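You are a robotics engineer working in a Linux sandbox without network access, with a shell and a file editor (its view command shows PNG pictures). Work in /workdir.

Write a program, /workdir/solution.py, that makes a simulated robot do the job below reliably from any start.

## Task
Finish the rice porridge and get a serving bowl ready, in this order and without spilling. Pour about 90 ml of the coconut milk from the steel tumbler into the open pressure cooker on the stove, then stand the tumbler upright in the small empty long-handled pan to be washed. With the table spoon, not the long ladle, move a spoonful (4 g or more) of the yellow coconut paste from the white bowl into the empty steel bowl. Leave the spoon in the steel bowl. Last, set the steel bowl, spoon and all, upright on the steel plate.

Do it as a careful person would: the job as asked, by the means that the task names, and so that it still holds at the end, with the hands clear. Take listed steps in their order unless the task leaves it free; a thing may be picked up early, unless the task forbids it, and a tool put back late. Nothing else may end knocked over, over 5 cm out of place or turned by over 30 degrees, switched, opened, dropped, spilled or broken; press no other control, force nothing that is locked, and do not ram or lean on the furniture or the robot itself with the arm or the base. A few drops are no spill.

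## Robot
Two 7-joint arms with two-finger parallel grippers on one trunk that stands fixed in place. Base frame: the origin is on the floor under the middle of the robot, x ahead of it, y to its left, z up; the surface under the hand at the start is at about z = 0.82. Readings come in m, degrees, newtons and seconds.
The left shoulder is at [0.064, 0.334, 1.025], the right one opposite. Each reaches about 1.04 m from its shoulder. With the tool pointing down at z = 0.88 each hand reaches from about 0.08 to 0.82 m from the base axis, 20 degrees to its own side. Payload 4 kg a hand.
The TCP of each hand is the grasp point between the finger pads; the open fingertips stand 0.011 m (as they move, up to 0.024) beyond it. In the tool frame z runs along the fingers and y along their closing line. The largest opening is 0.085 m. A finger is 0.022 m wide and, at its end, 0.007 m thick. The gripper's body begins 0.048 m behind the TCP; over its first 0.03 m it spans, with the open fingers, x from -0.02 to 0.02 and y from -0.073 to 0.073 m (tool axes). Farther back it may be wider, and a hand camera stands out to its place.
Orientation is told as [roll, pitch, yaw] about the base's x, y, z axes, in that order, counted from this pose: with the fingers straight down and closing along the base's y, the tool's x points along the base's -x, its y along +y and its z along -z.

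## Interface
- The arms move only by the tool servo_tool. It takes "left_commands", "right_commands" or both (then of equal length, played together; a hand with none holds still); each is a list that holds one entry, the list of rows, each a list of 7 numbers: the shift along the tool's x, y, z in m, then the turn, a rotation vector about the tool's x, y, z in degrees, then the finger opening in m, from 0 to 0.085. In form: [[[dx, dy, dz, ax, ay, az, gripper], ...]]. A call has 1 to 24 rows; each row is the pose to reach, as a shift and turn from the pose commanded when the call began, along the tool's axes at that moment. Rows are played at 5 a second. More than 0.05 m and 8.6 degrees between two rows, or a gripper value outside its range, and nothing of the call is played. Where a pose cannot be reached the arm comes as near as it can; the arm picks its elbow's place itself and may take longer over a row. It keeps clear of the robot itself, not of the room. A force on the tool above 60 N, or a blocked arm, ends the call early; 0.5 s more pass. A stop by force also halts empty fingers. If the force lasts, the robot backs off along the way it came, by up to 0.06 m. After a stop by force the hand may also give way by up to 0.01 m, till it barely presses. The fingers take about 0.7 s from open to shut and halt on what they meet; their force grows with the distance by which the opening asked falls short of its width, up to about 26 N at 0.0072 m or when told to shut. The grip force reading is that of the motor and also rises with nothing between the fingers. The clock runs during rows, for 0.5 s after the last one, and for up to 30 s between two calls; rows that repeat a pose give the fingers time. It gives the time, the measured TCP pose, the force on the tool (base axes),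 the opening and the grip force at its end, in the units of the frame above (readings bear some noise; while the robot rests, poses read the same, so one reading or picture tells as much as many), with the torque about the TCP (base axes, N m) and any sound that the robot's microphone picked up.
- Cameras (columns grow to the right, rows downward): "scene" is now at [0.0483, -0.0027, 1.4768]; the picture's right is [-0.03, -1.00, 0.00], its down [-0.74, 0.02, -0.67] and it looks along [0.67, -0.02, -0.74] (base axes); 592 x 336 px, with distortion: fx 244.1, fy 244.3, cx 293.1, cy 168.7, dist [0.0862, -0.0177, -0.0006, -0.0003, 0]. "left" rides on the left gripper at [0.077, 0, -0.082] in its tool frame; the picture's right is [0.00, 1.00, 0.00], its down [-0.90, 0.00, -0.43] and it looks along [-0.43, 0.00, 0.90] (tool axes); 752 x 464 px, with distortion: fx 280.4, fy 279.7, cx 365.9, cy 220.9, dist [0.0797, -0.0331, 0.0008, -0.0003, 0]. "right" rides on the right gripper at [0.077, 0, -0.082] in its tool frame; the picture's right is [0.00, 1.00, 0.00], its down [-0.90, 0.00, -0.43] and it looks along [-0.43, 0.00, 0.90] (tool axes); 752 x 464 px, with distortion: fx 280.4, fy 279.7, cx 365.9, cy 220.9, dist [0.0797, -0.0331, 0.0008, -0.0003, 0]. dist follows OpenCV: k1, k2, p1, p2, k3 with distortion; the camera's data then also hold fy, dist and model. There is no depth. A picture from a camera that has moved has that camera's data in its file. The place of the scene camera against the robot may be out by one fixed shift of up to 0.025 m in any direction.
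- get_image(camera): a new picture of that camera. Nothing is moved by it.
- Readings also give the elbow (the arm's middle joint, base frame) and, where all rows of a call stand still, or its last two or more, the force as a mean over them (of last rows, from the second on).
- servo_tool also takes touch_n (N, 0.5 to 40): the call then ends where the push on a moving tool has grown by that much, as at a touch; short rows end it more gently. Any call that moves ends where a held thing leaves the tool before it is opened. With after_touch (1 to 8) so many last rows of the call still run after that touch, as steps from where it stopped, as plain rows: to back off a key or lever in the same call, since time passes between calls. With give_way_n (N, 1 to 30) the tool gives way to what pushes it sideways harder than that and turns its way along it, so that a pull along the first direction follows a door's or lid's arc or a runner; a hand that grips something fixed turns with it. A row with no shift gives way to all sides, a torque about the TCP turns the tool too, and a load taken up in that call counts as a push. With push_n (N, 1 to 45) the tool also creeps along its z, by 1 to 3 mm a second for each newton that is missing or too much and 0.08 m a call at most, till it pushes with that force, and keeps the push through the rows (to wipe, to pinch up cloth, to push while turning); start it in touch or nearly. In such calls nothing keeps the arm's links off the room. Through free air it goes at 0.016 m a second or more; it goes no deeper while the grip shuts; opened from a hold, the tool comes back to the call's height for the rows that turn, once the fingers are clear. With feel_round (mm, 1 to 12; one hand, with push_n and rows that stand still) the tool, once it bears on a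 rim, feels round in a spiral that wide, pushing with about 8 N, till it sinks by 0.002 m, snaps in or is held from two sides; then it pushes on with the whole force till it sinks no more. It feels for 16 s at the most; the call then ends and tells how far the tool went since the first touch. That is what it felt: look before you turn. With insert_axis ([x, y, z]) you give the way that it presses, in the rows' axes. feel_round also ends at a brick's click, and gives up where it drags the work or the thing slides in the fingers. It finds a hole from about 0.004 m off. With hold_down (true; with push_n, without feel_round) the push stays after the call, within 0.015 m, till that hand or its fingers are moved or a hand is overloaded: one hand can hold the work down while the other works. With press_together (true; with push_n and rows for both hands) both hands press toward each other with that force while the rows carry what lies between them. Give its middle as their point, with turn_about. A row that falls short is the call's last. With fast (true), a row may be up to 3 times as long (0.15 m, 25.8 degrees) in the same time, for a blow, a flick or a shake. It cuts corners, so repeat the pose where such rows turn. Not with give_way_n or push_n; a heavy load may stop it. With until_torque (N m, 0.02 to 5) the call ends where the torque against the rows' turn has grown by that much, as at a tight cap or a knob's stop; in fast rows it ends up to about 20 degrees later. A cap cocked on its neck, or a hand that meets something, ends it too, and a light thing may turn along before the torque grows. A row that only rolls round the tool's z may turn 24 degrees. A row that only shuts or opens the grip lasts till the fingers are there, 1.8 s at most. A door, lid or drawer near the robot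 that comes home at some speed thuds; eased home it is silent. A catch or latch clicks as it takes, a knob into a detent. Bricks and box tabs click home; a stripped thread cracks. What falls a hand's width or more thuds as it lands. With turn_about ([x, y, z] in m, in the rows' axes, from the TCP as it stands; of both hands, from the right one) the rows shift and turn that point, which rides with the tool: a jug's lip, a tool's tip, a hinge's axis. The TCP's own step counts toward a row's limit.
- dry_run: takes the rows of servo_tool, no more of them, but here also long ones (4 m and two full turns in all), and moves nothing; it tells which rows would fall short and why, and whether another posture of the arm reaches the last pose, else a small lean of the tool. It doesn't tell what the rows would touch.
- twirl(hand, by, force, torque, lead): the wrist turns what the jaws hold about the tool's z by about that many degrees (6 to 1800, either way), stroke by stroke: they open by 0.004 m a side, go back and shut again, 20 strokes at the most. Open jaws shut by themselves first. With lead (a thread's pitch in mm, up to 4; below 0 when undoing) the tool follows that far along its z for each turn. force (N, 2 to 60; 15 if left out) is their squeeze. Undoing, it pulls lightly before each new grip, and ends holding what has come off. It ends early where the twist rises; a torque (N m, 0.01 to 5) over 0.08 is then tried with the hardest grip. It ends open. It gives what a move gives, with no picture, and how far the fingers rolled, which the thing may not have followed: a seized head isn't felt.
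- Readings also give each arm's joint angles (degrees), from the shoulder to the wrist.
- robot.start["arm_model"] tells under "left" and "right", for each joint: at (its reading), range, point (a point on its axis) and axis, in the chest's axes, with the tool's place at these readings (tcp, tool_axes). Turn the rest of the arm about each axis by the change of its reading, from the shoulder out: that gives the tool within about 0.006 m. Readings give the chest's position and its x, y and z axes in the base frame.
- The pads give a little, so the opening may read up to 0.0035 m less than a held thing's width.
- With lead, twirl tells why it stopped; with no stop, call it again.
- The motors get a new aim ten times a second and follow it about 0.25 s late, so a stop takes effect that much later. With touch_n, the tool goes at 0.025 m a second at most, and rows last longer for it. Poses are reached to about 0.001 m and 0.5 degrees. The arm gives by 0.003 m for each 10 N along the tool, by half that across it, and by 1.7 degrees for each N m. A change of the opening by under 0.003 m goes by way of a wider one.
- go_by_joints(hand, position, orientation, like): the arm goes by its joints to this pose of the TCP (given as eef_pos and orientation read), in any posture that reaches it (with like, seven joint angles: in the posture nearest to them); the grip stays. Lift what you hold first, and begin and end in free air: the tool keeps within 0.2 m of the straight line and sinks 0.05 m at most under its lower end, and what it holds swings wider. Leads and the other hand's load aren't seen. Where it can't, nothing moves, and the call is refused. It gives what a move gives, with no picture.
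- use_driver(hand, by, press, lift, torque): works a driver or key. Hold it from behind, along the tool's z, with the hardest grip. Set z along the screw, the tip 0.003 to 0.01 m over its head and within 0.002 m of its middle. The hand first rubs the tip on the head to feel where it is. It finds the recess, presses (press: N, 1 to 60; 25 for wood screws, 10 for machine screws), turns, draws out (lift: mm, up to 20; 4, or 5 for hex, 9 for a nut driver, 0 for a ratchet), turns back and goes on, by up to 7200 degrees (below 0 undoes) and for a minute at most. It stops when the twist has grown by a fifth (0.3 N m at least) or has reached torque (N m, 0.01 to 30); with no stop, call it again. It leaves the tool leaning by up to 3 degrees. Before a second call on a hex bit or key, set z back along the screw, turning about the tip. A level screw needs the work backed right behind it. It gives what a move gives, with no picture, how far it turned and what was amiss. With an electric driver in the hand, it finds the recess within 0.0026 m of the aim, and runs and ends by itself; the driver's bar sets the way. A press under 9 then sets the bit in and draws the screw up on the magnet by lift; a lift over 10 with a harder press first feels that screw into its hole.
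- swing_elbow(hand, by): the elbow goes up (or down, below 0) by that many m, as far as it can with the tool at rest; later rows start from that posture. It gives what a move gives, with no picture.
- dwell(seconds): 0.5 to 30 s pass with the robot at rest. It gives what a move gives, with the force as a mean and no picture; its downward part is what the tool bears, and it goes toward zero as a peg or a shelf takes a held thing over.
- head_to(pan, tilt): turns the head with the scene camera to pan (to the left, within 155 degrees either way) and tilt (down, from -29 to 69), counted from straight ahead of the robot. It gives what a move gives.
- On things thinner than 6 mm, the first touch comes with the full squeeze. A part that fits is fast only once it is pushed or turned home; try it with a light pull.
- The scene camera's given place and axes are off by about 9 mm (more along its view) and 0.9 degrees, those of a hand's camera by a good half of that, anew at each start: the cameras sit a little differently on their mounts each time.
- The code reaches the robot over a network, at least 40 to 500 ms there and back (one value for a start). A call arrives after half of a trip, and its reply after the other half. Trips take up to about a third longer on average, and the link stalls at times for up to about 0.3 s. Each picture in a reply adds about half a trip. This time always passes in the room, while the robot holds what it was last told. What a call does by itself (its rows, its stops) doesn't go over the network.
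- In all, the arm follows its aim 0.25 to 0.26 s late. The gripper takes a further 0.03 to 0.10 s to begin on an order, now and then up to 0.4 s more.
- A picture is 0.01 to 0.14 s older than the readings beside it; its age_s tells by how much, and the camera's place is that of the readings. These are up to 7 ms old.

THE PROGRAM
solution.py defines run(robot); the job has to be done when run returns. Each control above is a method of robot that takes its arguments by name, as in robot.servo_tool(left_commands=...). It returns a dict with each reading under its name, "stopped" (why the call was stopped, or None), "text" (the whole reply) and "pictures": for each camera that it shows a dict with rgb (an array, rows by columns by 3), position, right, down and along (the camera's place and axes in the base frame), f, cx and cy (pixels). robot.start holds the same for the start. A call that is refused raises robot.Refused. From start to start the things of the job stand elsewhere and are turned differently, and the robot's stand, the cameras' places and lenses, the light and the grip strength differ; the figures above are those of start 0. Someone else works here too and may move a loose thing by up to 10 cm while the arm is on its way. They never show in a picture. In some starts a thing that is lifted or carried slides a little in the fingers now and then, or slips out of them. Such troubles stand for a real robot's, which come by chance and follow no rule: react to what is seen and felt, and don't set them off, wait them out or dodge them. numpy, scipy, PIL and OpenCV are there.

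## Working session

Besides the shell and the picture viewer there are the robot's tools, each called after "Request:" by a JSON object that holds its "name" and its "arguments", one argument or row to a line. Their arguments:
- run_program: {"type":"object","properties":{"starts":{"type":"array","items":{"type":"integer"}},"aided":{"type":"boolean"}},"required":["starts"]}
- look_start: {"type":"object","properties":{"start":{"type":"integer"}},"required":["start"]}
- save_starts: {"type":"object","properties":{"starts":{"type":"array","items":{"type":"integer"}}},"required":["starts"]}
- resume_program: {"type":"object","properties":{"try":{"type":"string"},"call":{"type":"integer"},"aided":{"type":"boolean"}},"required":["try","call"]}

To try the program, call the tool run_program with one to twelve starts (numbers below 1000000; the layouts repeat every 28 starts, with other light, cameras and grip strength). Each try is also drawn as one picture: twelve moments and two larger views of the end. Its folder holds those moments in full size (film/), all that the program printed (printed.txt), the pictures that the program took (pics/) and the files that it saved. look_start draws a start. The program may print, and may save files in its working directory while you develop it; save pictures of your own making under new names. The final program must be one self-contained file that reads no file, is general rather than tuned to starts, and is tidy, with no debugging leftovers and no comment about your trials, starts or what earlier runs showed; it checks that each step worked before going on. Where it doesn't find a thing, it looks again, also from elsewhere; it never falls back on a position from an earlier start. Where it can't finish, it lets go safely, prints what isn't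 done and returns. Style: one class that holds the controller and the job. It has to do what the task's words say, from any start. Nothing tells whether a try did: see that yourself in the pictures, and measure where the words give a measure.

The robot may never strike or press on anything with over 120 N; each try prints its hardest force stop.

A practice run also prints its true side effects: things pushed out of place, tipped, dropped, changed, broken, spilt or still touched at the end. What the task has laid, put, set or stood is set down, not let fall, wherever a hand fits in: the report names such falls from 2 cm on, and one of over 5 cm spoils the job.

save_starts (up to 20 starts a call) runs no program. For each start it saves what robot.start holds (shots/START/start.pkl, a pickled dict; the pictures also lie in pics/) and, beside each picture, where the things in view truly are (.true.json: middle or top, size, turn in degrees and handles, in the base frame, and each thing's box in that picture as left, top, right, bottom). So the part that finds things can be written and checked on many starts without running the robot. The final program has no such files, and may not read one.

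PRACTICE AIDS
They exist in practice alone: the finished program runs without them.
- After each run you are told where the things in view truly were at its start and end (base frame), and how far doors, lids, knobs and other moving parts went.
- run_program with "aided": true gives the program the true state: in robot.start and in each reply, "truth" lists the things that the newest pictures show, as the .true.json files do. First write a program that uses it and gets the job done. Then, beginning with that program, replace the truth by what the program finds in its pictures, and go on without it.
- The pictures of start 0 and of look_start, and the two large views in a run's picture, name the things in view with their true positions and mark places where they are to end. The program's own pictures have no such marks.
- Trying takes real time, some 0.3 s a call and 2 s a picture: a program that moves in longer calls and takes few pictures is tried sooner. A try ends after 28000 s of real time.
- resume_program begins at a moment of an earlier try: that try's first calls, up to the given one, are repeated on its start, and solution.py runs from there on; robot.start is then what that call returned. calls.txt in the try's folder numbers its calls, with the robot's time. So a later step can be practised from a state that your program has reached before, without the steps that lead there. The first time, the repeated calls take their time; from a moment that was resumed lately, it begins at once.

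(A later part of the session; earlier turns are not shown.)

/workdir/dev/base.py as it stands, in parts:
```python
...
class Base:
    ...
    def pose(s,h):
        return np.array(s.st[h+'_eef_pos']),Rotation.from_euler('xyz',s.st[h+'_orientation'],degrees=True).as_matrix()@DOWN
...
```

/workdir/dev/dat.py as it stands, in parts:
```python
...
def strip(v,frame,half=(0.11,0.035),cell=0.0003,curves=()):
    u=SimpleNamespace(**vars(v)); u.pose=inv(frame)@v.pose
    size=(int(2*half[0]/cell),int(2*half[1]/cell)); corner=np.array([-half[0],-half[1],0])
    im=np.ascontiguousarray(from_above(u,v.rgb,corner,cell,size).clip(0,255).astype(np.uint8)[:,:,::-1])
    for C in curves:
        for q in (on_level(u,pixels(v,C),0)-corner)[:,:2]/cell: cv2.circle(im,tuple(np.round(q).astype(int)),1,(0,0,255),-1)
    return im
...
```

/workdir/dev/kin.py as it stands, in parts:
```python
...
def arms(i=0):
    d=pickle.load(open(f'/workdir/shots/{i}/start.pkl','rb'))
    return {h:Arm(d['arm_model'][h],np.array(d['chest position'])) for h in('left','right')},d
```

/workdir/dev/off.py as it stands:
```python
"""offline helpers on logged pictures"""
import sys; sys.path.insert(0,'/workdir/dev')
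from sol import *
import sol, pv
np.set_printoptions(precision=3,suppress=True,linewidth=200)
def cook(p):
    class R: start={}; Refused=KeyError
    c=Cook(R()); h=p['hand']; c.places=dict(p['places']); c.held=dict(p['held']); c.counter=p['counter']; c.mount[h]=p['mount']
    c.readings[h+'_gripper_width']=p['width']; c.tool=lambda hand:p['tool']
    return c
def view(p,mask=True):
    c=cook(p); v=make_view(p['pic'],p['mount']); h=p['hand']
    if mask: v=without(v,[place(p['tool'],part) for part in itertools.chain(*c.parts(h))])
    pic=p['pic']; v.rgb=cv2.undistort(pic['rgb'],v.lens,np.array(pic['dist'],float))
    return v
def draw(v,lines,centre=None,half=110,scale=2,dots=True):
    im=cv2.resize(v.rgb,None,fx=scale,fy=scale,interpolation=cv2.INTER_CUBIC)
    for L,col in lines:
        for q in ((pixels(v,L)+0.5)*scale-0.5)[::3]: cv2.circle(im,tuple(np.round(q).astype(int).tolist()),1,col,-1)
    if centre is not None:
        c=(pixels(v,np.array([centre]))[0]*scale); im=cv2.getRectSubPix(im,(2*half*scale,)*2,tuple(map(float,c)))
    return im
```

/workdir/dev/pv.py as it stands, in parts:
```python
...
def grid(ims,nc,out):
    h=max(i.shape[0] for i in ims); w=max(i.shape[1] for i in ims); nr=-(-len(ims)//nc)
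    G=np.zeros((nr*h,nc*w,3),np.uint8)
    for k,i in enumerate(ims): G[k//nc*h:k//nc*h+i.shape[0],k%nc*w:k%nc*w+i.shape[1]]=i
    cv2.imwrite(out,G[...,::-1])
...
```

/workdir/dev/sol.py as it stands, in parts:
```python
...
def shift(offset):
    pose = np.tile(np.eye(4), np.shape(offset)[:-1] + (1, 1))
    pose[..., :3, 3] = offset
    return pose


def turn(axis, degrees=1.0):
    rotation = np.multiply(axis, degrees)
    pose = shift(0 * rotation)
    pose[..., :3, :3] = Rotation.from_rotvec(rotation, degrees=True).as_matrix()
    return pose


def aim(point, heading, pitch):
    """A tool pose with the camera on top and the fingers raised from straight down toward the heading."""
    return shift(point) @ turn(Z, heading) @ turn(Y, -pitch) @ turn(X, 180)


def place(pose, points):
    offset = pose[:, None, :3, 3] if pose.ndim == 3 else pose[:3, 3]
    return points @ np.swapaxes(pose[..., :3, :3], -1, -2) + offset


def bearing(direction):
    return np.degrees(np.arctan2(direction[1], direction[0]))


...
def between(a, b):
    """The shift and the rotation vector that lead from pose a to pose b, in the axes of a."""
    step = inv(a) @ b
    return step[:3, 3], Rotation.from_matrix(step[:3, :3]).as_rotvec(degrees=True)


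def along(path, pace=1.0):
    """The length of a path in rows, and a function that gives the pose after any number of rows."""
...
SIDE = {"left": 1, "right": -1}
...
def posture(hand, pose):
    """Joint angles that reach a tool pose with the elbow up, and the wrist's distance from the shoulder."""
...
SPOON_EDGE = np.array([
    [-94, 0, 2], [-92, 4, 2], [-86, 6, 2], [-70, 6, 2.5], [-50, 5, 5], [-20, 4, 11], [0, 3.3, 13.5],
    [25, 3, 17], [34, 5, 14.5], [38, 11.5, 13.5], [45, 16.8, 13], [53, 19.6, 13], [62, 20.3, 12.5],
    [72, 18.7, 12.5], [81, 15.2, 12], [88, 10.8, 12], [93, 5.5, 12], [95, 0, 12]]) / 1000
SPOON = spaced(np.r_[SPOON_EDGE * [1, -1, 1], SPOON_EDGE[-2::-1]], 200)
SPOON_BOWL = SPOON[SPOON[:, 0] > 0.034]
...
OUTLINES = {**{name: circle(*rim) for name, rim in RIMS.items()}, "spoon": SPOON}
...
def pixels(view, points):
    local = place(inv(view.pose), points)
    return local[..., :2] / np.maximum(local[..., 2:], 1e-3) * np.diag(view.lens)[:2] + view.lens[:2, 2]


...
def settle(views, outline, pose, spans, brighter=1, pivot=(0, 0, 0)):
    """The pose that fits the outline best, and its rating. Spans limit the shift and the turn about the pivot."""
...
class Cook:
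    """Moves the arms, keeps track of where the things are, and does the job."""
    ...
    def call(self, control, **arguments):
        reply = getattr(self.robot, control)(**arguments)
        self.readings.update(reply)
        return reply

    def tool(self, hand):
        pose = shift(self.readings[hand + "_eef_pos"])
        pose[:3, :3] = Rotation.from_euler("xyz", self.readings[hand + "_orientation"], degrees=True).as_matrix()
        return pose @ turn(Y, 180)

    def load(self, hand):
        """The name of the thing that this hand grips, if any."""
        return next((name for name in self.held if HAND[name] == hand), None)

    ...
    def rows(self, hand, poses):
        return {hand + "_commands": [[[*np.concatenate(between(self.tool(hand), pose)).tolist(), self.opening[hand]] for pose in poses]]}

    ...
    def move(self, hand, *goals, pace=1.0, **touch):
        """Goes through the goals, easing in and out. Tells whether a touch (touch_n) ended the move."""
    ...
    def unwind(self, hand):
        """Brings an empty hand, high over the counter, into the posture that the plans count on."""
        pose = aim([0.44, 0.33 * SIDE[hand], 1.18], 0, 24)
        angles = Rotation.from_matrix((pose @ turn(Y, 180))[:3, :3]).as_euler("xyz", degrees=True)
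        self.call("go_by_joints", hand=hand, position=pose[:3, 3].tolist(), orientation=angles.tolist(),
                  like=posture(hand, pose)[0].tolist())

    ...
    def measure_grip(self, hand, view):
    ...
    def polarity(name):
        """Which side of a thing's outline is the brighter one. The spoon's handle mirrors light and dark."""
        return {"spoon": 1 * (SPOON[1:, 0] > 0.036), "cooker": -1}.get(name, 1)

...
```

```bash
cd /workdir && cat > dev/e9.py <<'E'


import pickle
def run(robot):
    c=Cook(robot); D=[]; rng=np.random.default_rng(int(abs(robot.start['left_eef_pos'][0])*1e4))
    def rec(hand,control,**a):
        q0=c.readings[hand+'_joint angles']; T0=c.tool(hand); t0=c.readings['time']
        try: r=c.call(control,**a)
        except robot.Refused as e: D.append(dict(hand=hand,control='refused',text=str(e))); return
        D.append(dict(hand=hand,control=control,a=a,q0=q0,q1=r[hand+'_joint angles'],T0=T0,T1=c.tool(hand),dt=r['time']-t0,text=r['text'],stopped=r['stopped'],elbow=r[hand+'_elbow']))
    for hand,side in SIDE.items():
        for rep in range(3):
            c.unwind(hand)
            for k in range(9):
                while True:
                    g=aim([rng.uniform(.38,.66),side*rng.uniform(-.05,.5),rng.uniform(1.0,1.15)],rng.uniform(-90,90),rng.uniform(15,55))
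                    q,far=posture(hand,g)
                    if 0.33<far<0.68 and abs(q[5])<95 and (g[0,3]<0.55 or g[2,3]>1.12): break
                n,at=along([c.tool(hand),g]); n2=int(np.ceil(n)); P=[at(m) for m in np.linspace(0,n,n2+1)[1:]]
                step=(4,24,8)[rep]
                for i in range(0,n2,step):
                    rec(hand,'servo_tool',**c.rows(hand,P[i:i+step]))
                    if norm(between(c.tool(hand),P[min(i+step,n2)-1])[0])>0.01: break
                    if rep==2: rec(hand,'swing_elbow',hand=hand,by=0.3) if False else rec2(c,D,hand)
            c.move(hand,shift(Z*(1.2-c.tool(hand)[2,3]))@c.tool(hand)) if False else None
            pickle.dump(D,open('moves.pkl','wb'))
        c.unwind(hand); c.move(hand,aim([0.33,0.47*side,1.16],10*side,24))
def rec2(c,D,hand):
    q0=c.readings[hand+'_joint angles']; T0=c.tool(hand); t0=c.readings['time']
    try: r=c.call('swing_elbow',hand=hand,by=0.3)
    except c.robot.Refused as e: D.append(dict(hand=hand,control='refused',text=str(e))); return
    D.append(dict(hand=hand,control='swing_elbow',q0=q0,q1=r[hand+'_joint angles'],T0=T0,T1=c.tool(hand),dt=r['time']-t0,text=r['text'],stopped=r['stopped'],elbow=r[hand+'_elbow']))
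E
cat dev/sol.py dev/e9.py > solution.py
```

```text
(no output)
```

Request:
{"name": "run_program", "arguments": {
  "starts": [0],
  "aided": true
}}

```text
start 0: the program ran to its end; ended at 277 s after 135 calls; force stops 0; side effects: none; picture: runs/013_start0/film.png
truly, at the start (base frame, m): tumbler of coconut milk middle [0.566, -0.1, 0.866], turned -60.0 degrees; pressure cooker middle [0.793, 0.058, 1.003], turned -90.0 degrees; milk pan middle [0.504, -0.397, 0.869], turned -68.0 degrees; spoon middle [0.293, 0.108, 0.829], turned 42.0 degrees; white bowl of coconut paste middle [0.475, 0.13, 0.85], turned -83.0 degrees; steel bowl middle [0.391, 0.43, 0.845], turned -174.0 degrees; steel plate top [0.35, -0.09, 0.821], turned -90.0 degrees; ladle middle [0.318, -0.627, 0.825], turned -89.0 degrees; right burner knob middle [0.666, -0.291, 0.873], turned to 0.0 degrees (shut 0.0, open 180.0); steel plate middle [0.35, -0.09, 0.83], turned -90.0 degrees
truly, at the end (base frame, m): tumbler of coconut milk middle [0.566, -0.1, 0.866], turned -60.0 degrees; pressure cooker middle [0.793, 0.058, 1.003], turned -90.0 degrees; milk pan middle [0.504, -0.397, 0.869], turned -68.0 degrees; spoon middle [0.293, 0.108, 0.829], turned 42.0 degrees; white bowl of coconut paste middle [0.475, 0.13, 0.85], turned -83.0 degrees; steel bowl middle [0.391, 0.43, 0.845], turned -174.0 degrees; steel plate top [0.35, -0.09, 0.821], turned -90.0 degrees; ladle middle [0.318, -0.627, 0.825], turned -89.0 degrees
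truly, parts that move: right burner knob turns from 0 (shut) to 180 (open) degrees: 0 at the start, 0 to 0 on the way, 0 at the end; left burner knob turns from 0 (shut) to 180 (open) degrees: 0 at the start, 0 to 0 on the way, 0 at the end; lighter button slides from 0 (shut) to 14 (open) mm: -0 at the start, -0 to -0 on the way, -0 at the end; top left drawer unit drawer slides from 0 (shut) to 475 (open) mm: 0 at the start, 0 to 0 on the way, 0 at the end
```

```bash
cd /workdir && cat > dev/t7.py <<'E'
from off import *
import pickle,kin
A,_=kin.arms(0)
D=pickle.load(open('runs/013_start0/moves.pkl','rb'))
np.set_printoptions(precision=0,suppress=True)
n=0
for d in D:
    if d['control']=='refused': print('refused',d['text'][:150]); continue
    h=d['hand']
    if d['control']=='swing_elbow':
        if h=='left': print('swing',np.array(d['q0']),np.array(d['q1']),posture(h,d['T1'])[0],'%.1fs %.1fmm'%(d['dt'],1000*norm(between(d['T0'],d['T1'])[0])),d['text'].split('\n')[0][:70] if n<2 else ''); n+=1
        continue
E
python3 dev/t7.py; cat > dev/t8.py <<'E'
from off import *
import pickle,kin
A,_=kin.arms(0)
D=[d for d in pickle.load(open('runs/013_start0/moves.pkl','rb')) if d['control']=='servo_tool']
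np.set_printoptions(precision=0,suppress=True)
for d in D[:22]:
    h=d['hand']; a=A[h]; q=np.array(d['q0']); p,R,_,_=a.fk(q); T=shift(p); T[:3,:3]=R
    for row in d['a'][h+'_commands'][0]:
        G=T@shift(row[:3])@turn(row[3:6]); q,e=a.ik(G[:3,3],G[:3,:3],q)
    print(np.array(d['q1']),q-d['q1'],'%.1f'%d['dt'])
E
python3 dev/t8.py
```

```text
swing [-20.  16.   8.  83. -26.  73.  72.] [-20.  16.   8.  83. -26.  73.  72.] [-25.  15.   0.  83. -23.  72.  69.] 0.9s 0.9mm time: 93.7
swing [ 17.   2.  23. 112.  20.  31. -28.] [ 17.   3.  23. 112.  20.  31. -27.] [ -4.   3.   0. 112.  24.  32. -32.] 0.9s 0.4mm time: 97.2
swing [ 40.   8.  40. 114.  42.  36. -76.] [ 40.   8.  39. 114.  42.  36. -75.] [  7.   8.   0. 113.  50.  42. -84.] 0.9s 0.2mm 
swing [ 48.  22.  30.  86.  12.  74. -88.] [ 48.  22.  29.  86.  12.  74. -88.] [ 28.  21.   0.  84.  22.  77. -98.] 0.9s 0.5mm 
swing [ 35.   9.  37.  98.  16.  70. -80.] [ 35.   9.  37.  98.  16.  70. -80.] [  4.   9.   0.  97.  22.  72. -88.] 0.9s 0.1mm 
swing [  43.   28.   49.  112.   49.   37. -106.] [  30.   24.   29.  112.   61.   45. -115.] [   9.   23.    0.  111.   69.   56. -122.] 1.6s 0.4mm 
swing [ 34.  -3.  20. 123.  48.  25. -51.] [ 34.  -3.  20. 123.  48.  25. -51.] [ 14.  -2.   0. 123.  48.  25. -52.] 0.9s 1.0mm 
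swing [124. -18.  97.  96.   2.  53.  40.] [136.  -9. 121.  96. -17.  55.  56.] [ 11.   6.   0.  95. -27.  57.  62.] 1.8s 0.5mm 
swing [154. -24. 120.  78.  -4.  72.  57.] [174. -18. 155.  77. -21.  75.  70.] [ 16.  17.   0.  76. -29.  77.  73.] 2.0s 0.4mm 
swing [137.  10. 143. 114. -24.  55.  39.] [137.  10. 143. 114. -24.  55.  39.] [  7.  -6.   0. 113. -11.  50.  22.] 0.9s 0.2mm 
swing [123.  18. 142. 125. -16.  49.  11.] [133.  15. 148. 125. -10.  48.   5.] [  2. -10.   0. 124.   9.  47. -23.] 1.2s 0.5mm 
swing [ 78.  36.  85.  91.   1.  45. -50.] [ 41.  17.  17.  90.  51.  60. -89.] [ 30.  18.   0.  89.  56.  65. -92.] 3.3s 0.4mm 
swing [ 46.  23.   0.  65.  17.  84. -65.] [ 46.  23.   0.  65.  17.  84. -64.] [ 46.  24.   0.  64.  17.  84. -65.] 0.9s 0.0mm 
[ 17.  -5.  35. 103. -18.  64.  53.] [-14.   1. -12.   0.  -2.   0.   2.] 1.5
[ -1.  11.  38. 103. -35.  75. 108.] [ 7.  1.  9.  0. -1.  1.  1.] 1.6
[ -8.  19.  35. 100. -36.  80. 127.] [ 1.  0.  1. -0. -0.  0. -0.] 1.0
[  7.   5.  35. 114. -36.  56.  90.] [ 1. -0.  1.  0. -0.  0.  0.] 1.4
[ 19.  -3.  19. 120.  -7.  34.  17.] [ 1. -0.  1.  0.  0. -0.  0.] 1.9
[ 27.   3.   2. 112.  30.  46. -61.] [-0.  0.  0.  0. -0. -0.  0.] 2.2
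[ 36.  14.   0.  98.  34.  65. -91.] [-0. -0. -0.  0. -0.  0.  0.] 1.2
[ 31.   6.  -3. 104.  32.  48. -62.] [-0.  0.  0. -0. -0.  0.  1.] 1.4
[  6.   3. -19. 103.   4.  36.  -7.] [14. -0. 14.  0. -1.  0.  1.] 1.7
[ -9.   6. -31.  99. -10.  39.  21.] [ 9. -1. 10.  1. -3.  0.  3.] 1.2
[-21.  -8. -18. 115. -25.  42.  38.] [-1.  0. -2.  0.  0. -1. -1.] 1.4
[-28. -12.  -1. 125. -26.  44.  50.] [-1.  0. -0.  0. -1.  0.  1.] 1.6
[-44. -14. -21. 124. -15.  28.  14.] [ 2.  0.  1. -0.  2.  0. -3.] 1.4
[-57. -16. -35. 123. -11.  26.   3.] [ 4.  1.  3.  0.  3. -0. -2.] 0.8
[-30. -13. -25. 124. -21.  28.  25.] [-2. -0. -2. -0. -0.  0. -0.] 1.5
[-19.  -1. -32. 116. -23.  32.  39.] [ 1. -1.  2.  1. -2.  0.  2.] 1.4
[ -8.  17. -39.  99. -14.  40.  46.] [ 1.  0.  1. -0. -0.  0.  0.] 1.4
[ -3.  22. -40.  93. -10.  44.  47.] [ 0.  0. -0. -0.  0. -0. -0.] 0.8
[-20.  20. -40.  90. -10.  63.  66.] [ 1.  0. -0.  0.  1.  0. -1.] 1.5
[-22.  20. -39.  89.  -7.  67.  69.] [-1. -0. -0.  0. -1. -0.  0.] 0.8
[-22.   9. -33. 105. -10.  46.  47.] [-0.  0. -0. -0.  0.  0. -0.] 1.4
[-10.   4. -27. 115.  11.  32.  -3.] [-0. -0. -0. -0.  1.  0. -1.] 1.5
```

```bash
cd /workdir && cat dev/plan_test.py; python3 - <<'E'
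import pickle,numpy as np
np.set_printoptions(precision=3,suppress=True,linewidth=200)
L=pickle.load(open('out/layouts.pkl','rb')); print(type(L),len(L)); 
x=L[0]; print(x)
d=pickle.load(open('/workdir/shots/0/start.pkl','rb'))
for h in ('left','right'):
    m=d['arm_model'][h]; print(np.array(m['at']),'\n',np.c_[m['point'],m['axis']],m['tcp'])
E
```

```text
import sys,pickle,time
from sol import *
import sol
np.set_printoptions(precision=2,suppress=True,linewidth=200)
L=pickle.load(open('out/layouts.pkl','rb'))
import glob,re
for s in map(int,sys.argv[1:]):
    d=pickle.load(open(f'shots/{s}/start.pkl','rb'))
    class R: start=d; Refused=KeyError
    class F(Cook):
        P={}; milk=150
        def tool(s,h): return s.P[h]
        def call(s,*a,**k): pass
        def reaches(s,*a): return True
        def photo(s,h): pass
        def look(s,h): pass
        def spot(s,*a): return True
        def check_grip(s,h): pass
        def measure_grip(s,*a): pass
        def paste_in_bowl(s,v): return 8
        def touch_down(s,h,g,*a): s.P[h]=g
        def fingers(s,h,w): s.readings[h+'_gripper_width']=w or (0.066 if h=='right' else 0.008)
        def move(s,h,*g,**k):
            if s.P['right'][0,3]>0.7 and k.get('pace')==0.18: s.milk=60
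            s.P[h]=g[-1]
        def route(s,h,g):
            w=super().route(h,g); s.rr=(s.risk(h,[s.P[h],*w]),along([s.P[h],*w])[0]); return w
        def set_out(s,hand,name,plans,pace=1.0):
            p=super().set_out(hand,name,plans,pace); path=s.carrying(hand,s.places[name]@p)
            print('%s %.0f/%.0f r%.1f w%.1f/%d |'%(name[:2],bearing(place(turn(Z,90),path[0][:3,1])),np.degrees(np.arcsin(path[0][2,0])),s.risk(hand,path,None if name=='cooker' else name),*s.rr),end=' '); return p
    c=F(R); c.milk=150; sol.print=lambda *a:None
    for n,t in L[s].items():
        k={'tumbl':'tumbler','press':'cooker','milk ':'pan','white':'white bowl'}.get(n[:5],n).replace('steel plate','plate')
        if k not in OUTLINES: continue
        p=np.array([*t['centre'][:2],0.82]); yaw=t['yaw']
        if k=='pan': p=p-place(turn(Z,t['yaw']),np.array([0.0752,-0.0038,0]))
        if k=='cooker': p=p+[0.058,-0.009,0]; yaw=157
        c.places[k]=shift(p)@turn(Z,yaw if k in('pan','cooker','spoon') else 0)
    for h,sd in SIDE.items(): c.P[h]=aim([0.33,0.47*sd,1.16],10*sd,24)
    print(s,end=': '); t=time.time()
    try:
        for f in(c.pour_milk,c.stand_tumbler,c.move_paste,c.leave_spoon,c.serve_bowl): f()
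    except RuntimeError as e: print('FAIL',e,end='')
    print('%.0fs'%(time.time()-t))
<class 'dict'> 20
{'tumbler of coconut milk': {'name': 'tumbler of coconut milk', 'centre': [0.566, -0.1, 0.866], 'size': [0.069, 0.069, 0.092], 'yaw': -60.0, 'tilt': 0, 'foot_top_z': [0.82, 0.912], 'box': [122, 234, 188, 286]}, 'pressure cooker': {'name': 'pressure cooker', 'centre': [0.793, 0.058, 1.003], 'size': [0.215, 0.367, 0.14], 'yaw': -90.0, 'tilt': 0, 'foot_top_z': [0.933, 1.073], 'box': [217, 345, 289, 487]}, 'milk pan': {'name': 'milk pan', 'centre': [0.504, -0.397, 0.869], 'size': [0.288, 0.145, 0.098], 'yaw': -68.0, 'tilt': 0, 'foot_top_z': [0.82, 0.918], 'handles': [[0.539, -0.475, 0.896]], 'box': [-73, 177, 81, 272]}, 'spoon': {'name': 'spoon', 'centre': [0.293, 0.108, 0.829], 'size': [0.189, 0.039, 0.018], 'yaw': 42.0, 'tilt': 0, 'foot_top_z': [0.82, 0.838], 'handles': [[0.274, 0.09, 0.828]], 'box': [201, 62, 292, 154]}, 'white bowl of coconut paste': {'name': 'white bowl of coconut paste', 'centre': [0.475, 0.13, 0.85], 'size': [0.132, 0.132, 0.059], 'yaw': -83.0, 'tilt': 0, 'foot_top_z': [0.82, 0.879], 'box': [232, 183, 304, 248]}, 'steel bowl': {'name': 'steel bowl', 'centre': [0.391, 0.43, 0.845], 'size': [0.132, 0.132, 0.051], 'yaw': -174.0, 'tilt': 0, 'foot_top_z': [0.82, 0.871], 'box': [394, 132, 472, 207]}, 'ladle': {'name': 'ladle', 'centre': [0.318, -0.627, 0.825], 'size': [0.318, 0.068, 0.05], 'yaw': -89.0, 'tilt': 10, 'foot_top_z': [0.774, 0.876], 'box': [-78, 110, -62, 164]}, 'right burner knob': {'name': 'right burner knob', 'centre': [0.666, -0.291, 0.873], 'handles': [[0.656, -0.291, 0.873]], 'moves': 'turns', 'axis': [-1.0, 0.0, 0.0], 'pivot': [0.674, -0.291, 0.873], 'now': 0.0, 'shut_open': [0.0, 180.0], 'box': [68, 289, 94, 309]}, 'steel plate': {'name':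 'steel plate', 'centre': [0.35, -0.09, 0.83], 'size': [0.208, 0.208, 0.02], 'yaw': -90.0, 'tilt': 0, 'foot_top_z': [0.82, 0.84], 'box': [72, 78, 201, 200]}}
[ 48.29  -3.14  42.57  65.03   2.4  117.26 175.33] 
 [[ 0.06   0.33  -0.128  0.     0.    -1.   ]
 [ 0.064  0.334  0.     0.747  0.665  0.   ]
 [ 0.061  0.346  0.21  -0.036  0.041  0.999]
 [ 0.053  0.349  0.42   0.1    0.994 -0.037]
 [ 0.237  0.327  0.516  0.886 -0.072  0.458]
 [ 0.331  0.32   0.565  0.081  0.997  0.   ]
 [ 0.331  0.319  0.397  0.     0.    -1.   ]] [0.3307, 0.3193, 0.2551]
[104.27 -27.67  70.13  92.86  26.1   96.47 146.67] 
 [[ 0.06  -0.33  -0.128  0.     0.     1.   ]
 [ 0.065 -0.329  0.    -0.969 -0.246  0.   ]
 [ 0.096 -0.422  0.186 -0.115  0.45  -0.886]
 [ 0.116 -0.512  0.375 -0.535  0.723  0.437]
 [ 0.286 -0.394  0.402 -0.83  -0.545 -0.114]
 [ 0.374 -0.336  0.414 -0.549  0.836 -0.   ]
 [ 0.374 -0.336  0.246 -0.001 -0.     1.   ]] [0.3739, -0.3355, 0.1044]
```

```bash
cd /workdir && cat > dev/t9.py <<'E'
from off import *
ims=[]
for run,ks in (('011_start3',(10,11,12)),('012_start1',(10,11,12))):
    P=pv.load(run)
    for k in ks:
        p=P[k]; v=view(p,False); T=p['T']['tumbler'][0]
        c=p['tool']@p['held']['tumbler']; pose=c.copy(); pose[:3,3]+=T-place(c,0.046*Z)
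        ims.append(draw(v,[(place(pose,OUTLINES['tumbler']),(255,0,0))],place(pose,0.091*Z),135,2)[20:-20,20:-20])
pv.grid(ims,3,'out/a.png')
E
python3 dev/t9.py; grep -h "grip" runs/01[012]*/log.txt | python3 -c "
import sys,re,numpy as np
for l in sys.stdin:
    a=re.findall(r'\[(.*?)\]',l); v=[np.array(x.split(),float) for x in a]
    if len(v)>2 and (abs(v[0]).max()>7 or abs(v[1]).max()>3 or abs(v[2]).max()>5.6): print(re.sub(' +',' ',l.strip()))"
```

```text
grip spoon [-0.135 -0.833 -2.032] [-0. 3.5 0. ] w 0.0098 err [-0.923 -1.23 -2.091] tilt 4/4
grip spoon [-3.358 -0.567 3.418] [-0. -5.5 -0. ] w 0.0098 err [-3.388 1.03 0.612] tilt 5/6
grip spoon [-6.033 -0.55 4.057] [ 0. -7.5 0. ] w 0.0095 err [-1.726 0.852 10.997] tilt 11/8
grip spoon [-3.185 0.767 -5.779] [-0. 17.125 -0. ] w 0.0095 err [-1.342 0.625 3.537] tilt 15/17
grip spoon [ 8.686 -0.133 -1.051] [-0. 2.5 0. ] w 0.0095 err [ 2.452 -6.365 1.629] tilt 4/2
grip spoon [ 7.403 0.467 -4.491] [ 0. 8.375 -0. ] w 0.0105 err [ 3.234 -5.673 -5.764] tilt 2/8
grip spoon [-5.926 -1.05 4.813] [-0. -6.375 -0. ] w 0.0105 err [ 0.135 0.195 -0.271] tilt 8/7
grip spoon [-1.821 1.083 1.93 ] [ 0. -3.125 -0. ] w 0.0105 err [-0.646 2.789 1.544] tilt 2/3
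grip spoon [-3.434 -1.767 6.667] [ -0. -10.75 -0. ] w 0.0099 err [-0.252 -2.979 5.856] tilt 13/10
grip spoon [-18.779 0.033 -6.21 ] [ 0. 13.625 -0. ] w 0.0099 err [-12.505 -14.386 -0.313] tilt 17/13
grip spoon [14.419 0.1 -4.952] [-0. 9.125 0. ] w 0.0097 err [ 8.458 13.539 -4.551] tilt 3/9
grip spoon [-9.439 1.633 3.082] [ 0. -3.5 -0. ] w 0.0097 err [2.6 5.313 1.499] tilt 7/3
grip spoon [ 0.468 0.233 -0.433] [-0. 0.625 0. ] w 0.0097 err [2.393 6.476 1.094] tilt 4/1
grip steel bowl [ 12.544 0.65 -11.502] [ 0. -13.5 0. ] w 0.0029 err [ 6.971 0.825 -10.748] tilt 2/14
grip spoon [ 7.852 -1.633 -1.55 ] [-0. 2.875 0. ] w 0.0105 err [ 2.952 -5.31 -1.448] tilt 2/3
grip spoon [-7.189 -0.117 2.111] [-0. -3.5 0. ] w 0.0105 err [-7.876 1.746 3.11 ] tilt 2/4
grip spoon [11.782 0.317 -5.051] [-0. 9.375 -0. ] w 0.0100 err [ 10.73 -10.594 -4.707] tilt 4/9
grip spoon [-14.275 -0.9 6.055] [ 0. -7.125 0. ] w 0.0100 err [0.565 0.172 3.198] tilt 10/7
grip spoon [13.79 0.283 -3.746] [0. 7. 0.] w 0.0101 err [ 7.228 12.202 -4.284] tilt 2/7
grip spoon [-11.126 0.25 3.584] [-0. -4.25 -0. ] w 0.0101 err [1.748 2.026 0.808] tilt 6/4
grip spoon [10.855 0.433 -1.598] [-0. 3.25 0. ] w 0.0101 err [ 2.96 -7.57 -1.876] tilt 2/3
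grip spoon [-7.322 -0.3 2.867] [ 0. -4. -0.] w 0.0101 err [-0.399 -0.7 1.831] tilt 4/4
grip spoon [-5.619 -1.15 1.782] [-0. -3.25 0. ] w 0.0101 err [-5.155 2.121 2.286] tilt 3/3
grip spoon [ 2.454 -0.633 -1.82 ] [0. 4.375 0. ] w 0.0097 err [-1.39 -1.236 2.466] tilt 5/4
grip spoon [ 1.619 0.833 -3.135] [-0. 5.375 -0. ] w 0.0098 err [-0.081 -4.149 -2.579] tilt 1/5
grip spoon [-4.731 -1.183 4.712] [ 0. -7. -0.] w 0.0098 err [-0.933 1.506 2.187] tilt 5/7
grip spoon [ 9.976 -0.467 -1.877] [-0. 3.625 0. ] w 0.0105 err [ 5.562 2.874 -0.913] tilt 2/3
grip spoon [-9.994 0.233 4.752] [-0. -6.5 0. ] w 0.0105 err [-3.887 -1.991 2.811] tilt 6/7
grip spoon [-1.39 -0.083 2.854] [-0. -5.375 0. ] w 0.0105 err [-4.546 -3.215 2.784] tilt 5/5
```

View /workdir/out/a.png

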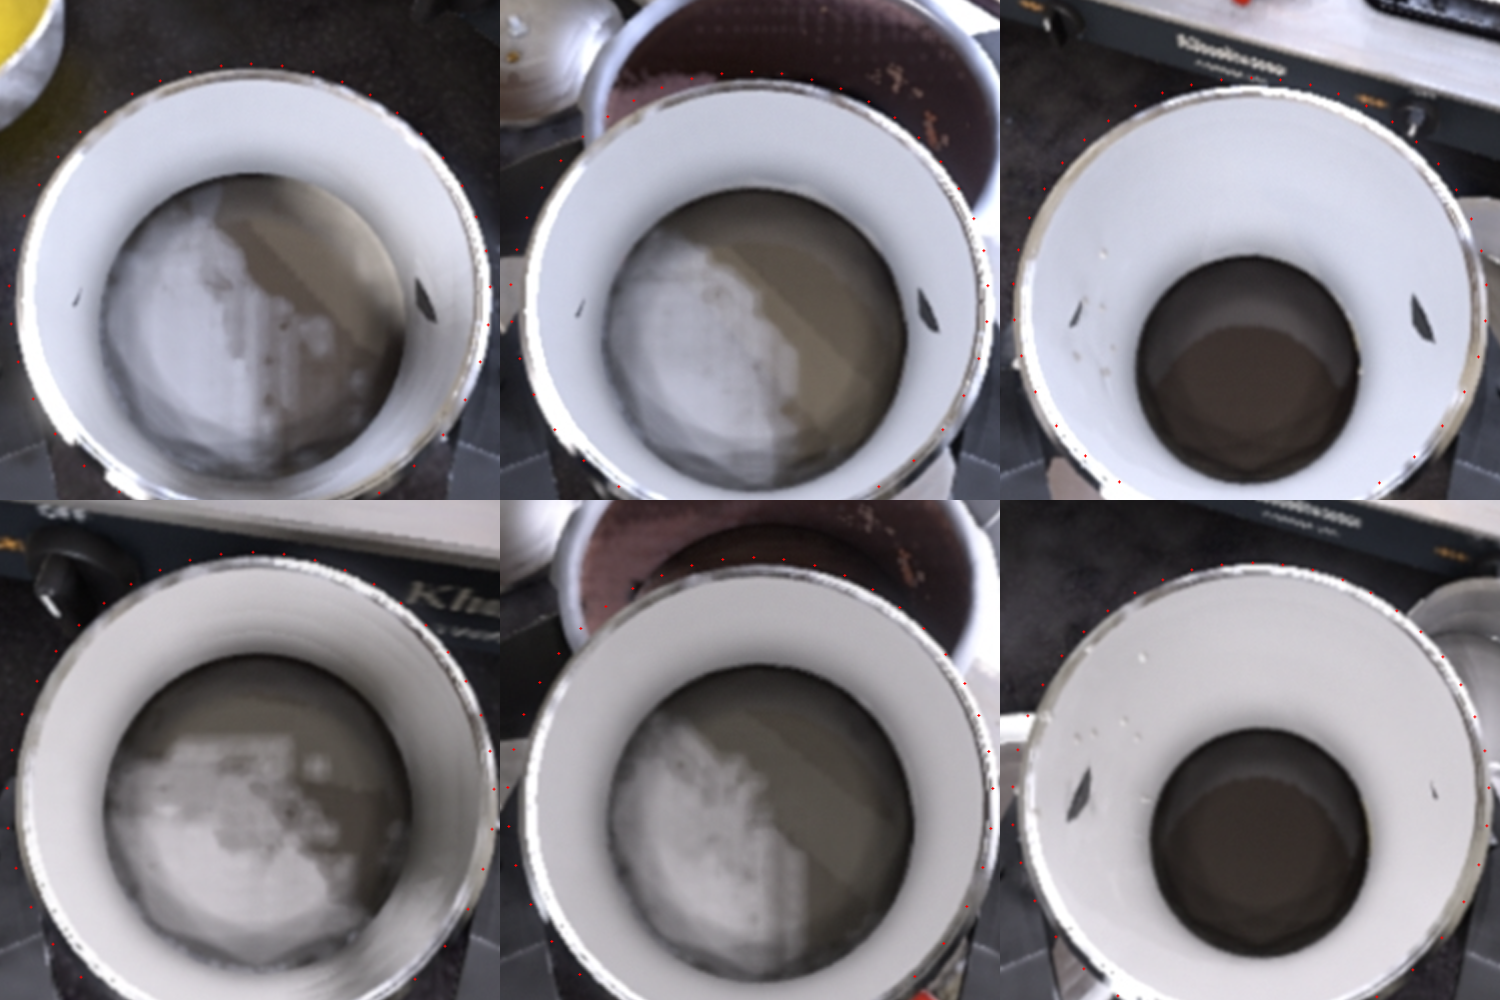

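```bash
cd /workdir && cat > dev/t10.py <<'E'
from off import *
import glob,pickle
np.set_printoptions(precision=1,suppress=True)
S=[]
for f in sorted(glob.glob('runs/01[012]*/pics.pkl')):
    P=pickle.load(open(f,'rb')); out=[]
    for k,p in enumerate(P):
        if list(p['held'])==['spoon']:
            T=p['T']['spoon']; t=p['tool']; lev=inv(shift(t[:3,3])@turn(Z,bearing(t[:3,1])+90))
            pitch=np.degrees(np.arcsin(t[2,0])); c=place(inv(t),T[0])*1000
            out.append('%d:p%.0f (%.0f,%.0f,%.0f) t%d'%(k,pitch,*c,T[2])); p['run']=f.split('/')[1]; p['k']=k; S.append(p)
    print(f.split('/')[1][2:],' | '.join(out[:5]))
pickle.dump(S,open('out/spoons.pkl','wb'))
E
python3 dev/t10.py
```

```text
0_start0 17:p36 (23,-1,40) t1 | 18:p35 (22,-1,40) t1 | 19:p36 (23,-0,40) t0 | 20:p36 (22,-1,40) t0 | 21:p36 (22,-1,40) t0
1_start1 
1_start2 23:p36 (22,-1,38) t4 | 24:p40 (22,-0,38) t5 | 25:p34 (12,0,38) t11 | 26:p27 (13,-0,37) t15 | 27:p44 (13,-0,37) t4
1_start3 18:p20 (30,0,31) t2 | 19:p20 (30,0,31) t2 | 20:p19 (30,0,31) t2 | 21:p28 (30,0,31) t8 | 22:p21 (31,-0,31) t2
1_start4 20:p36 (22,1,37) t13 | 21:p25 (22,2,37) t17
1_start5 23:p36 (21,0,38) t2 | 24:p37 (22,0,38) t2 | 25:p35 (22,-0,38) t3 | 26:p44 (22,-1,39) t7 | 27:p41 (21,-0,39) t4
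1_start6 18:p36 (23,1,39) t2 | 19:p36 (22,-0,39) t2 | 20:p35 (23,-0,38) t2 | 21:p38 (23,-1,39) t4 | 22:p35 (23,-1,38) t2
2_start1 18:p20 (28,1,34) t5 | 19:p23 (23,-0,35) t6 | 20:p26 (23,1,35) t4 | 21:p35 (23,1,35) t10 | 22:p28 (23,0,35) t5
2_start10 18:p36 (22,-0,37) t1 | 19:p35 (22,0,38) t1 | 20:p35 (22,-0,37) t2 | 21:p42 (22,-1,37) t6 | 22:p38 (22,-0,38) t3
2_start11 18:p36 (22,0,37) t1 | 19:p36 (21,0,38) t1 | 20:p34 (22,-1,36) t2 | 21:p37 (22,0,37) t4 | 22:p33 (22,-0,37) t2
2_start12 25:p36 (21,-0,38) t1 | 26:p35 (19,-0,39) t4 | 27:p37 (19,-0,36) t3 | 28:p33 (17,0,37) t5 | 29:p38 (16,-1,37) t3
2_start13 18:p36 (21,0,38) t1 | 19:p41 (22,0,38) t5 | 20:p34 (22,-0,37) t2 | 21:p32 (23,-0,37) t3 | 22:p35 (23,0,37) t2
2_start7 18:p36 (23,0,39) t0 | 19:p36 (23,-1,38) t1 | 20:p35 (23,-1,38) t2 | 21:p32 (24,-0,38) t3 | 22:p30 (23,0,38) t4
2_start8 18:p36 (24,-1,39) t1 | 19:p36 (23,0,38) t1 | 20:p34 (24,-0,37) t2 | 21:p38 (25,0,36) t6 | 22:p31 (26,-1,33) t5
2_start9 
```

```bash
cd /workdir && cat > dev/t11.py <<'E'
from off import *
import pickle
S=pickle.load(open('out/spoons.pkl','rb')); ims=[]
want=[('011_start5',25),('011_start5',26),('011_start3',20),('011_start3',21),('012_start10',20),('012_start10',21),('011_start2',23),('011_start2',24),('011_start2',25),('011_start2',26),('012_start1',19),('012_start1',20),('012_start13',18),('012_start13',19),('011_start4',20),('011_start4',21)]
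for p in S:
    if (p['run'],p['k']) in want:
        p['pic']['rgb']=cv2.imdecode(p['pic']['rgb'],1); v=view(p,False); c=cook(p); c.measure_grip('left',v)
        im=draw(v,[(place(p['tool']@c.held['spoon'],SPOON),(255,0,0))],None,scale=1.5)[:,456:644].copy()
        cv2.putText(im,'%s %d'%(p['run'][2:],p['k']),(2,680),0,0.55,(255,255,0),2); ims.append(im)
pv.grid(ims,8,'out/a.png')
E
python3 dev/t11.py
```

```text
(no output)
```

View /workdir/out/a.png

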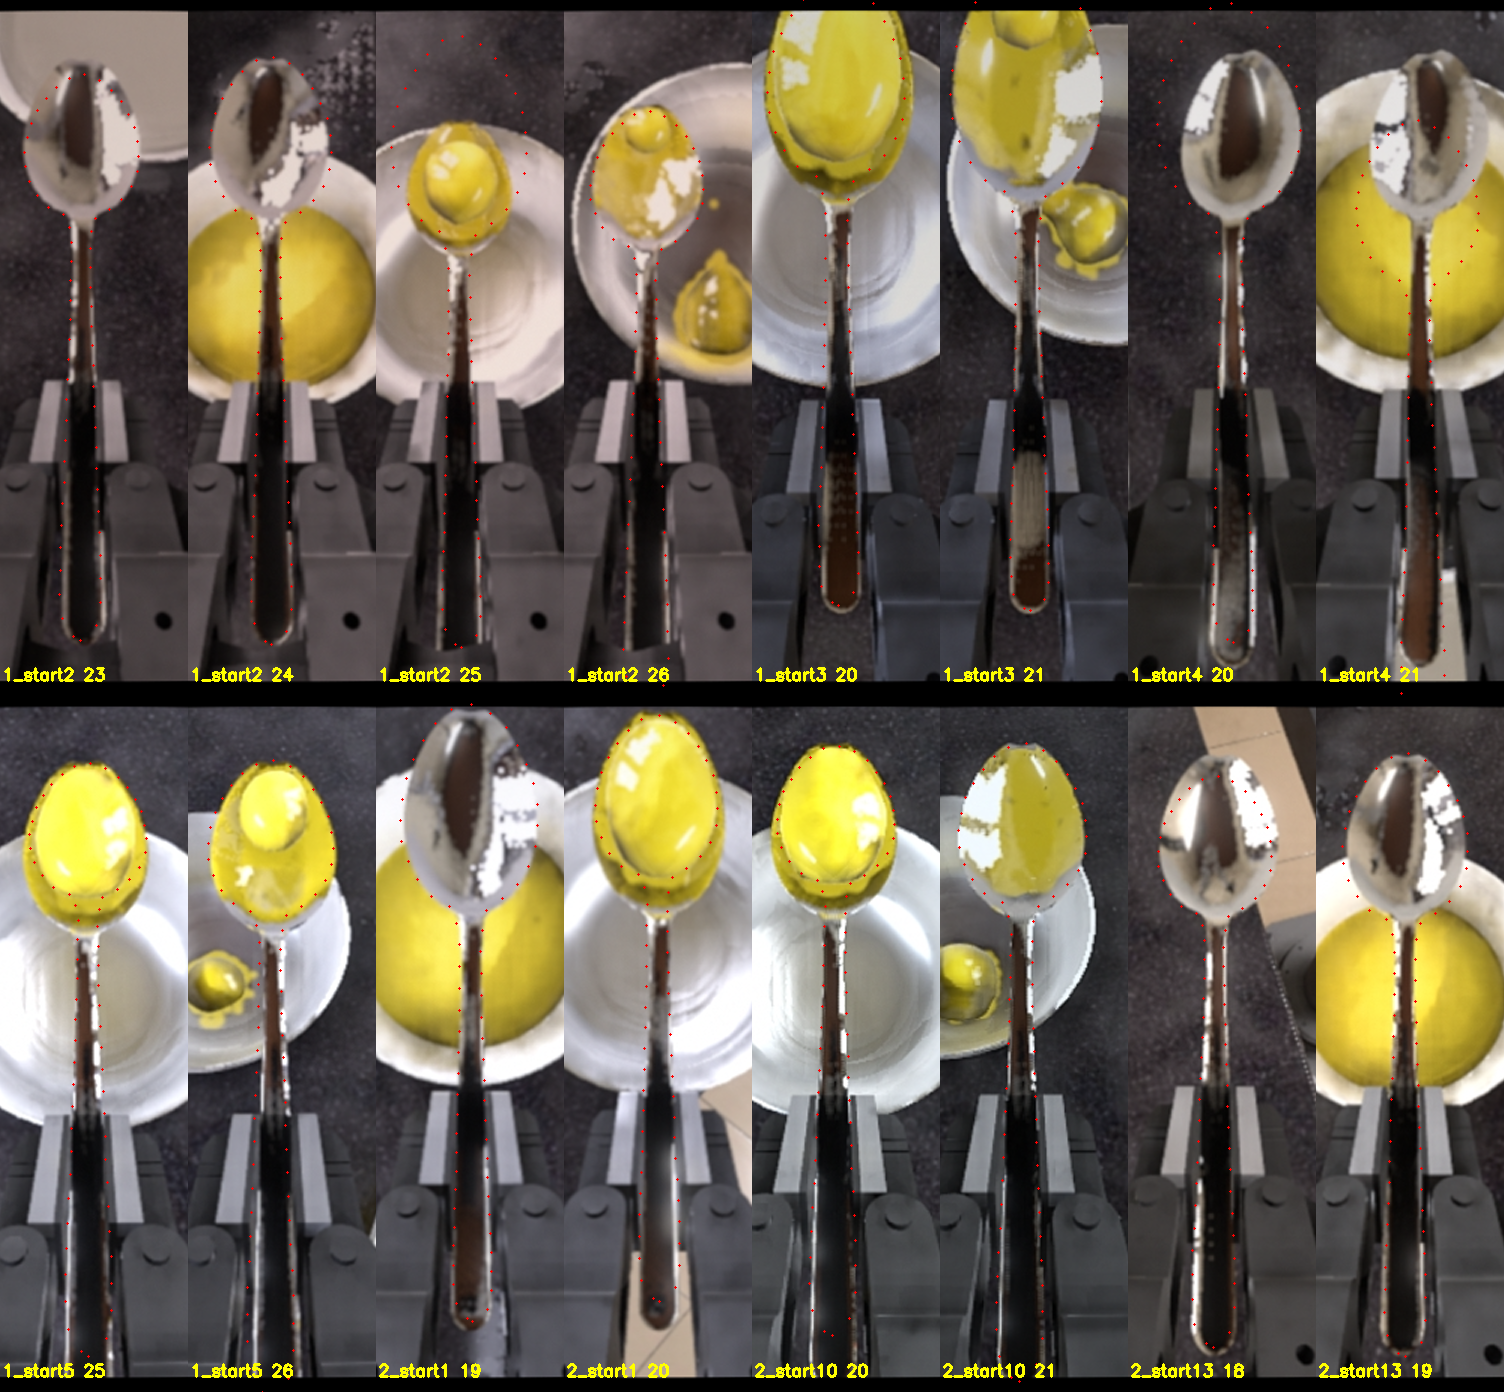

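```bash
cd /workdir && cat > dev/t12.py <<'E'
from off import *
import pickle
np.set_printoptions(precision=1,suppress=True)
S=pickle.load(open('out/spoons.pkl','rb')); first={}
for p in S:
    p['pic']['rgb']=cv2.imdecode(p['pic']['rgb'],1); p['v']=view(p,False); p['g0']=first.setdefault(p['run'],p['held']['spoon'])
    if p['run']=='011_start4': pass
def mk(soft,log,lw):
    def rate2(views,outlines,gap=1.0,brighter=1):
        edge=seen=0
        for view in views:
            spots=pixels(view,outlines).astype(np.float32); step=np.diff(spots,axis=1)
            middle,forward=spots[:,:-1]+step/2,gap*step/(norm(step,axis=2,keepdims=True)+1e-6)
            im=view.rgb.astype(np.float32)
            if log: im=100*np.log(im+30)
            im=cv2.GaussianBlur(im,(0,0),0.6*gap)
            rises=[np.abs(cv2.remap(im,middle+o,None,1)-cv2.remap(im,middle-o,None,1)).max(axis=2) for o in(forward[...,::-1]*np.float32([1,-1]),forward)]
            a,l=(r/(r+soft) for r in rises); free=cv2.remap(view.free,middle,None,0)
            edge+=np.mean(free*(a-lw*l),axis=1); seen+=free.mean(axis=1)
        return edge/(seen+0.1)
    return rate2
def run(name,outline,spans=[0.015,0.002,0,0,15,0],show=False,pol=1):
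    E={}; 
    for p in S:
        g=p['g0']; pose,r=settle([p['v']],outline,p['tool']@g,spans,pol,place(inv(g),0.012*Z))
        G=inv(p['tool'])@pose; c=place(G,0.009*Z)-place(inv(p['tool']),p['T']['spoon'][0]); tip=place(inv(g)@G,SPOON_EDGE[-1])-SPOON_EDGE[-1]
        E.setdefault(p['run'],[]).append([*(c@G[:3,:3]*1000)[[0,2]],*tip[[0,2]]*1000,r])
    A=np.vstack(list(E.values())); still=[k for k in E if k not in('011_start2','011_start4','012_start1','012_start12','012_start8')]
    rep=np.vstack([np.array(E[k])[:,2:4]-np.median(np.array(E[k])[:,2:4],axis=0) for k in still])
    print(name,'centre err med',np.median(A[:,:2],axis=0),'n>4mm',(abs(A[:,:2]-np.median(A[:,:2],axis=0)).max(axis=1)>4).sum(),'/',len(A),'tip rep rms',np.sqrt((rep**2).mean(0)),'max',abs(rep).max(0),'rating %.2f %.2f'%(A[:,4].min(),np.median(A[:,4])))
    if show:
        for k in E: print(k,' '.join('(%.0f,%.0f|%.0f,%.0f)'%tuple(e[:4]) for e in E[k][:5]))
if __name__=='__main__':
    run('old',SPOON,pol=Cook.polarity('spoon'))
    for soft,log,lw in((20,0,1),(20,1,1),(10,1,1),(40,1,1),(20,1,0.5),(20,1,0)):
        sol.rate=mk(soft,log,lw); run(str((soft,log,lw)),SPOON); 
    sol.rate=mk(20,1,1); run('bowl',SPOON_BOWL,show=True)
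E
time python3 dev/t12.py
```

```text
old centre err med [-0.   0.3] n>4mm 19 / 62 tip rep rms [4.5 6.5] max [16.4 21. ] rating 0.21 0.33
(20, 0, 1) centre err med [ 1.2 -0.1] n>4mm 0 / 62 tip rep rms [1.  2.2] max [2.4 5.4] rating 0.22 0.34
(20, 1, 1) centre err med [ 1.3 -0.3] n>4mm 0 / 62 tip rep rms [1.1 1.9] max [3.1 3.9] rating 0.23 0.33
(10, 1, 1) centre err med [ 1.  -0.1] n>4mm 1 / 62 tip rep rms [1.2 1.7] max [4.1 4.2] rating 0.24 0.36
(40, 1, 1) centre err med [ 1.1 -0.4] n>4mm 0 / 62 tip rep rms [1.3 1.8] max [3.1 5.1] rating 0.18 0.27
(20, 1, 0.5) centre err med [ 1.1 -0.2] n>4mm 3 / 62 tip rep rms [1.4 1.7] max [3.6 5.1] rating 0.31 0.42
(20, 1, 0) centre err med [ 1.3 -0.2] n>4mm 4 / 62 tip rep rms [1.6 1.8] max [5.4 5.1] rating 0.40 0.52
bowl centre err med [ 1.5 -0.3] n>4mm 5 / 62 tip rep rms [1.8 2. ] max [5.1 5.7] rating 0.11 0.35
010_start0 (1,1|-0,3) (0,1|-1,3) (2,0|2,-1) (1,1|-1,3) (1,1|-0,1)
011_start2 (-0,-1|-1,-2) (1,-1|1,1) (2,-0|-8,-24) (-0,1|-9,-13) (1,1|-8,-12)
011_start3 (0,-1|-0,-0) (1,-2|-0,-1) (1,-2|0,1) (-0,-2|-1,1) (-0,-2|-0,-1)
011_start4 (0,2|-3,12) (7,-3|5,-8)
011_start5 (2,-0|-1,2) (2,-1|0,0) (3,-1|1,-4) (4,-1|3,-6) (4,-1|3,-5)
011_start6 (-1,0|-0,3) (0,1|1,-1) (2,-1|2,-0) (5,-1|6,-2) (4,-1|4,-1)
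012_start1 (2,-1|-2,-7) (2,-0|-6,-14) (3,-1|-6,-19) (2,-1|-6,-14) (8,-1|-1,-21)
012_start10 (1,-0|-0,1) (1,-0|-1,-1) (3,-1|1,-2) (7,-2|6,-4) (8,-1|7,-5)
012_start11 (1,-0|-1,2) (2,0|-0,1) (3,-0|1,6) (5,-0|3,5) (5,-0|3,4)
012_start12 (1,1|-0,1) (2,1|-1,-8) (4,-0|-0,-5) (1,2|-5,-4) (1,2|-5,-5)
012_start13 (1,1|-1,2) (3,0|1,1) (4,-1|3,1) (6,-1|5,-1) (5,-1|3,2)
012_start7 (-1,2|-1,2) (1,1|1,-0) (1,1|1,4) (0,1|1,4) (1,1|0,5)
012_start8 (-2,2|-1,2) (-0,1|0,1) (2,0|2,1) (3,0|2,7) (2,-0|-0,18)
real	3m1.966s
user	2m52.744s
sys	0m16.062s
```

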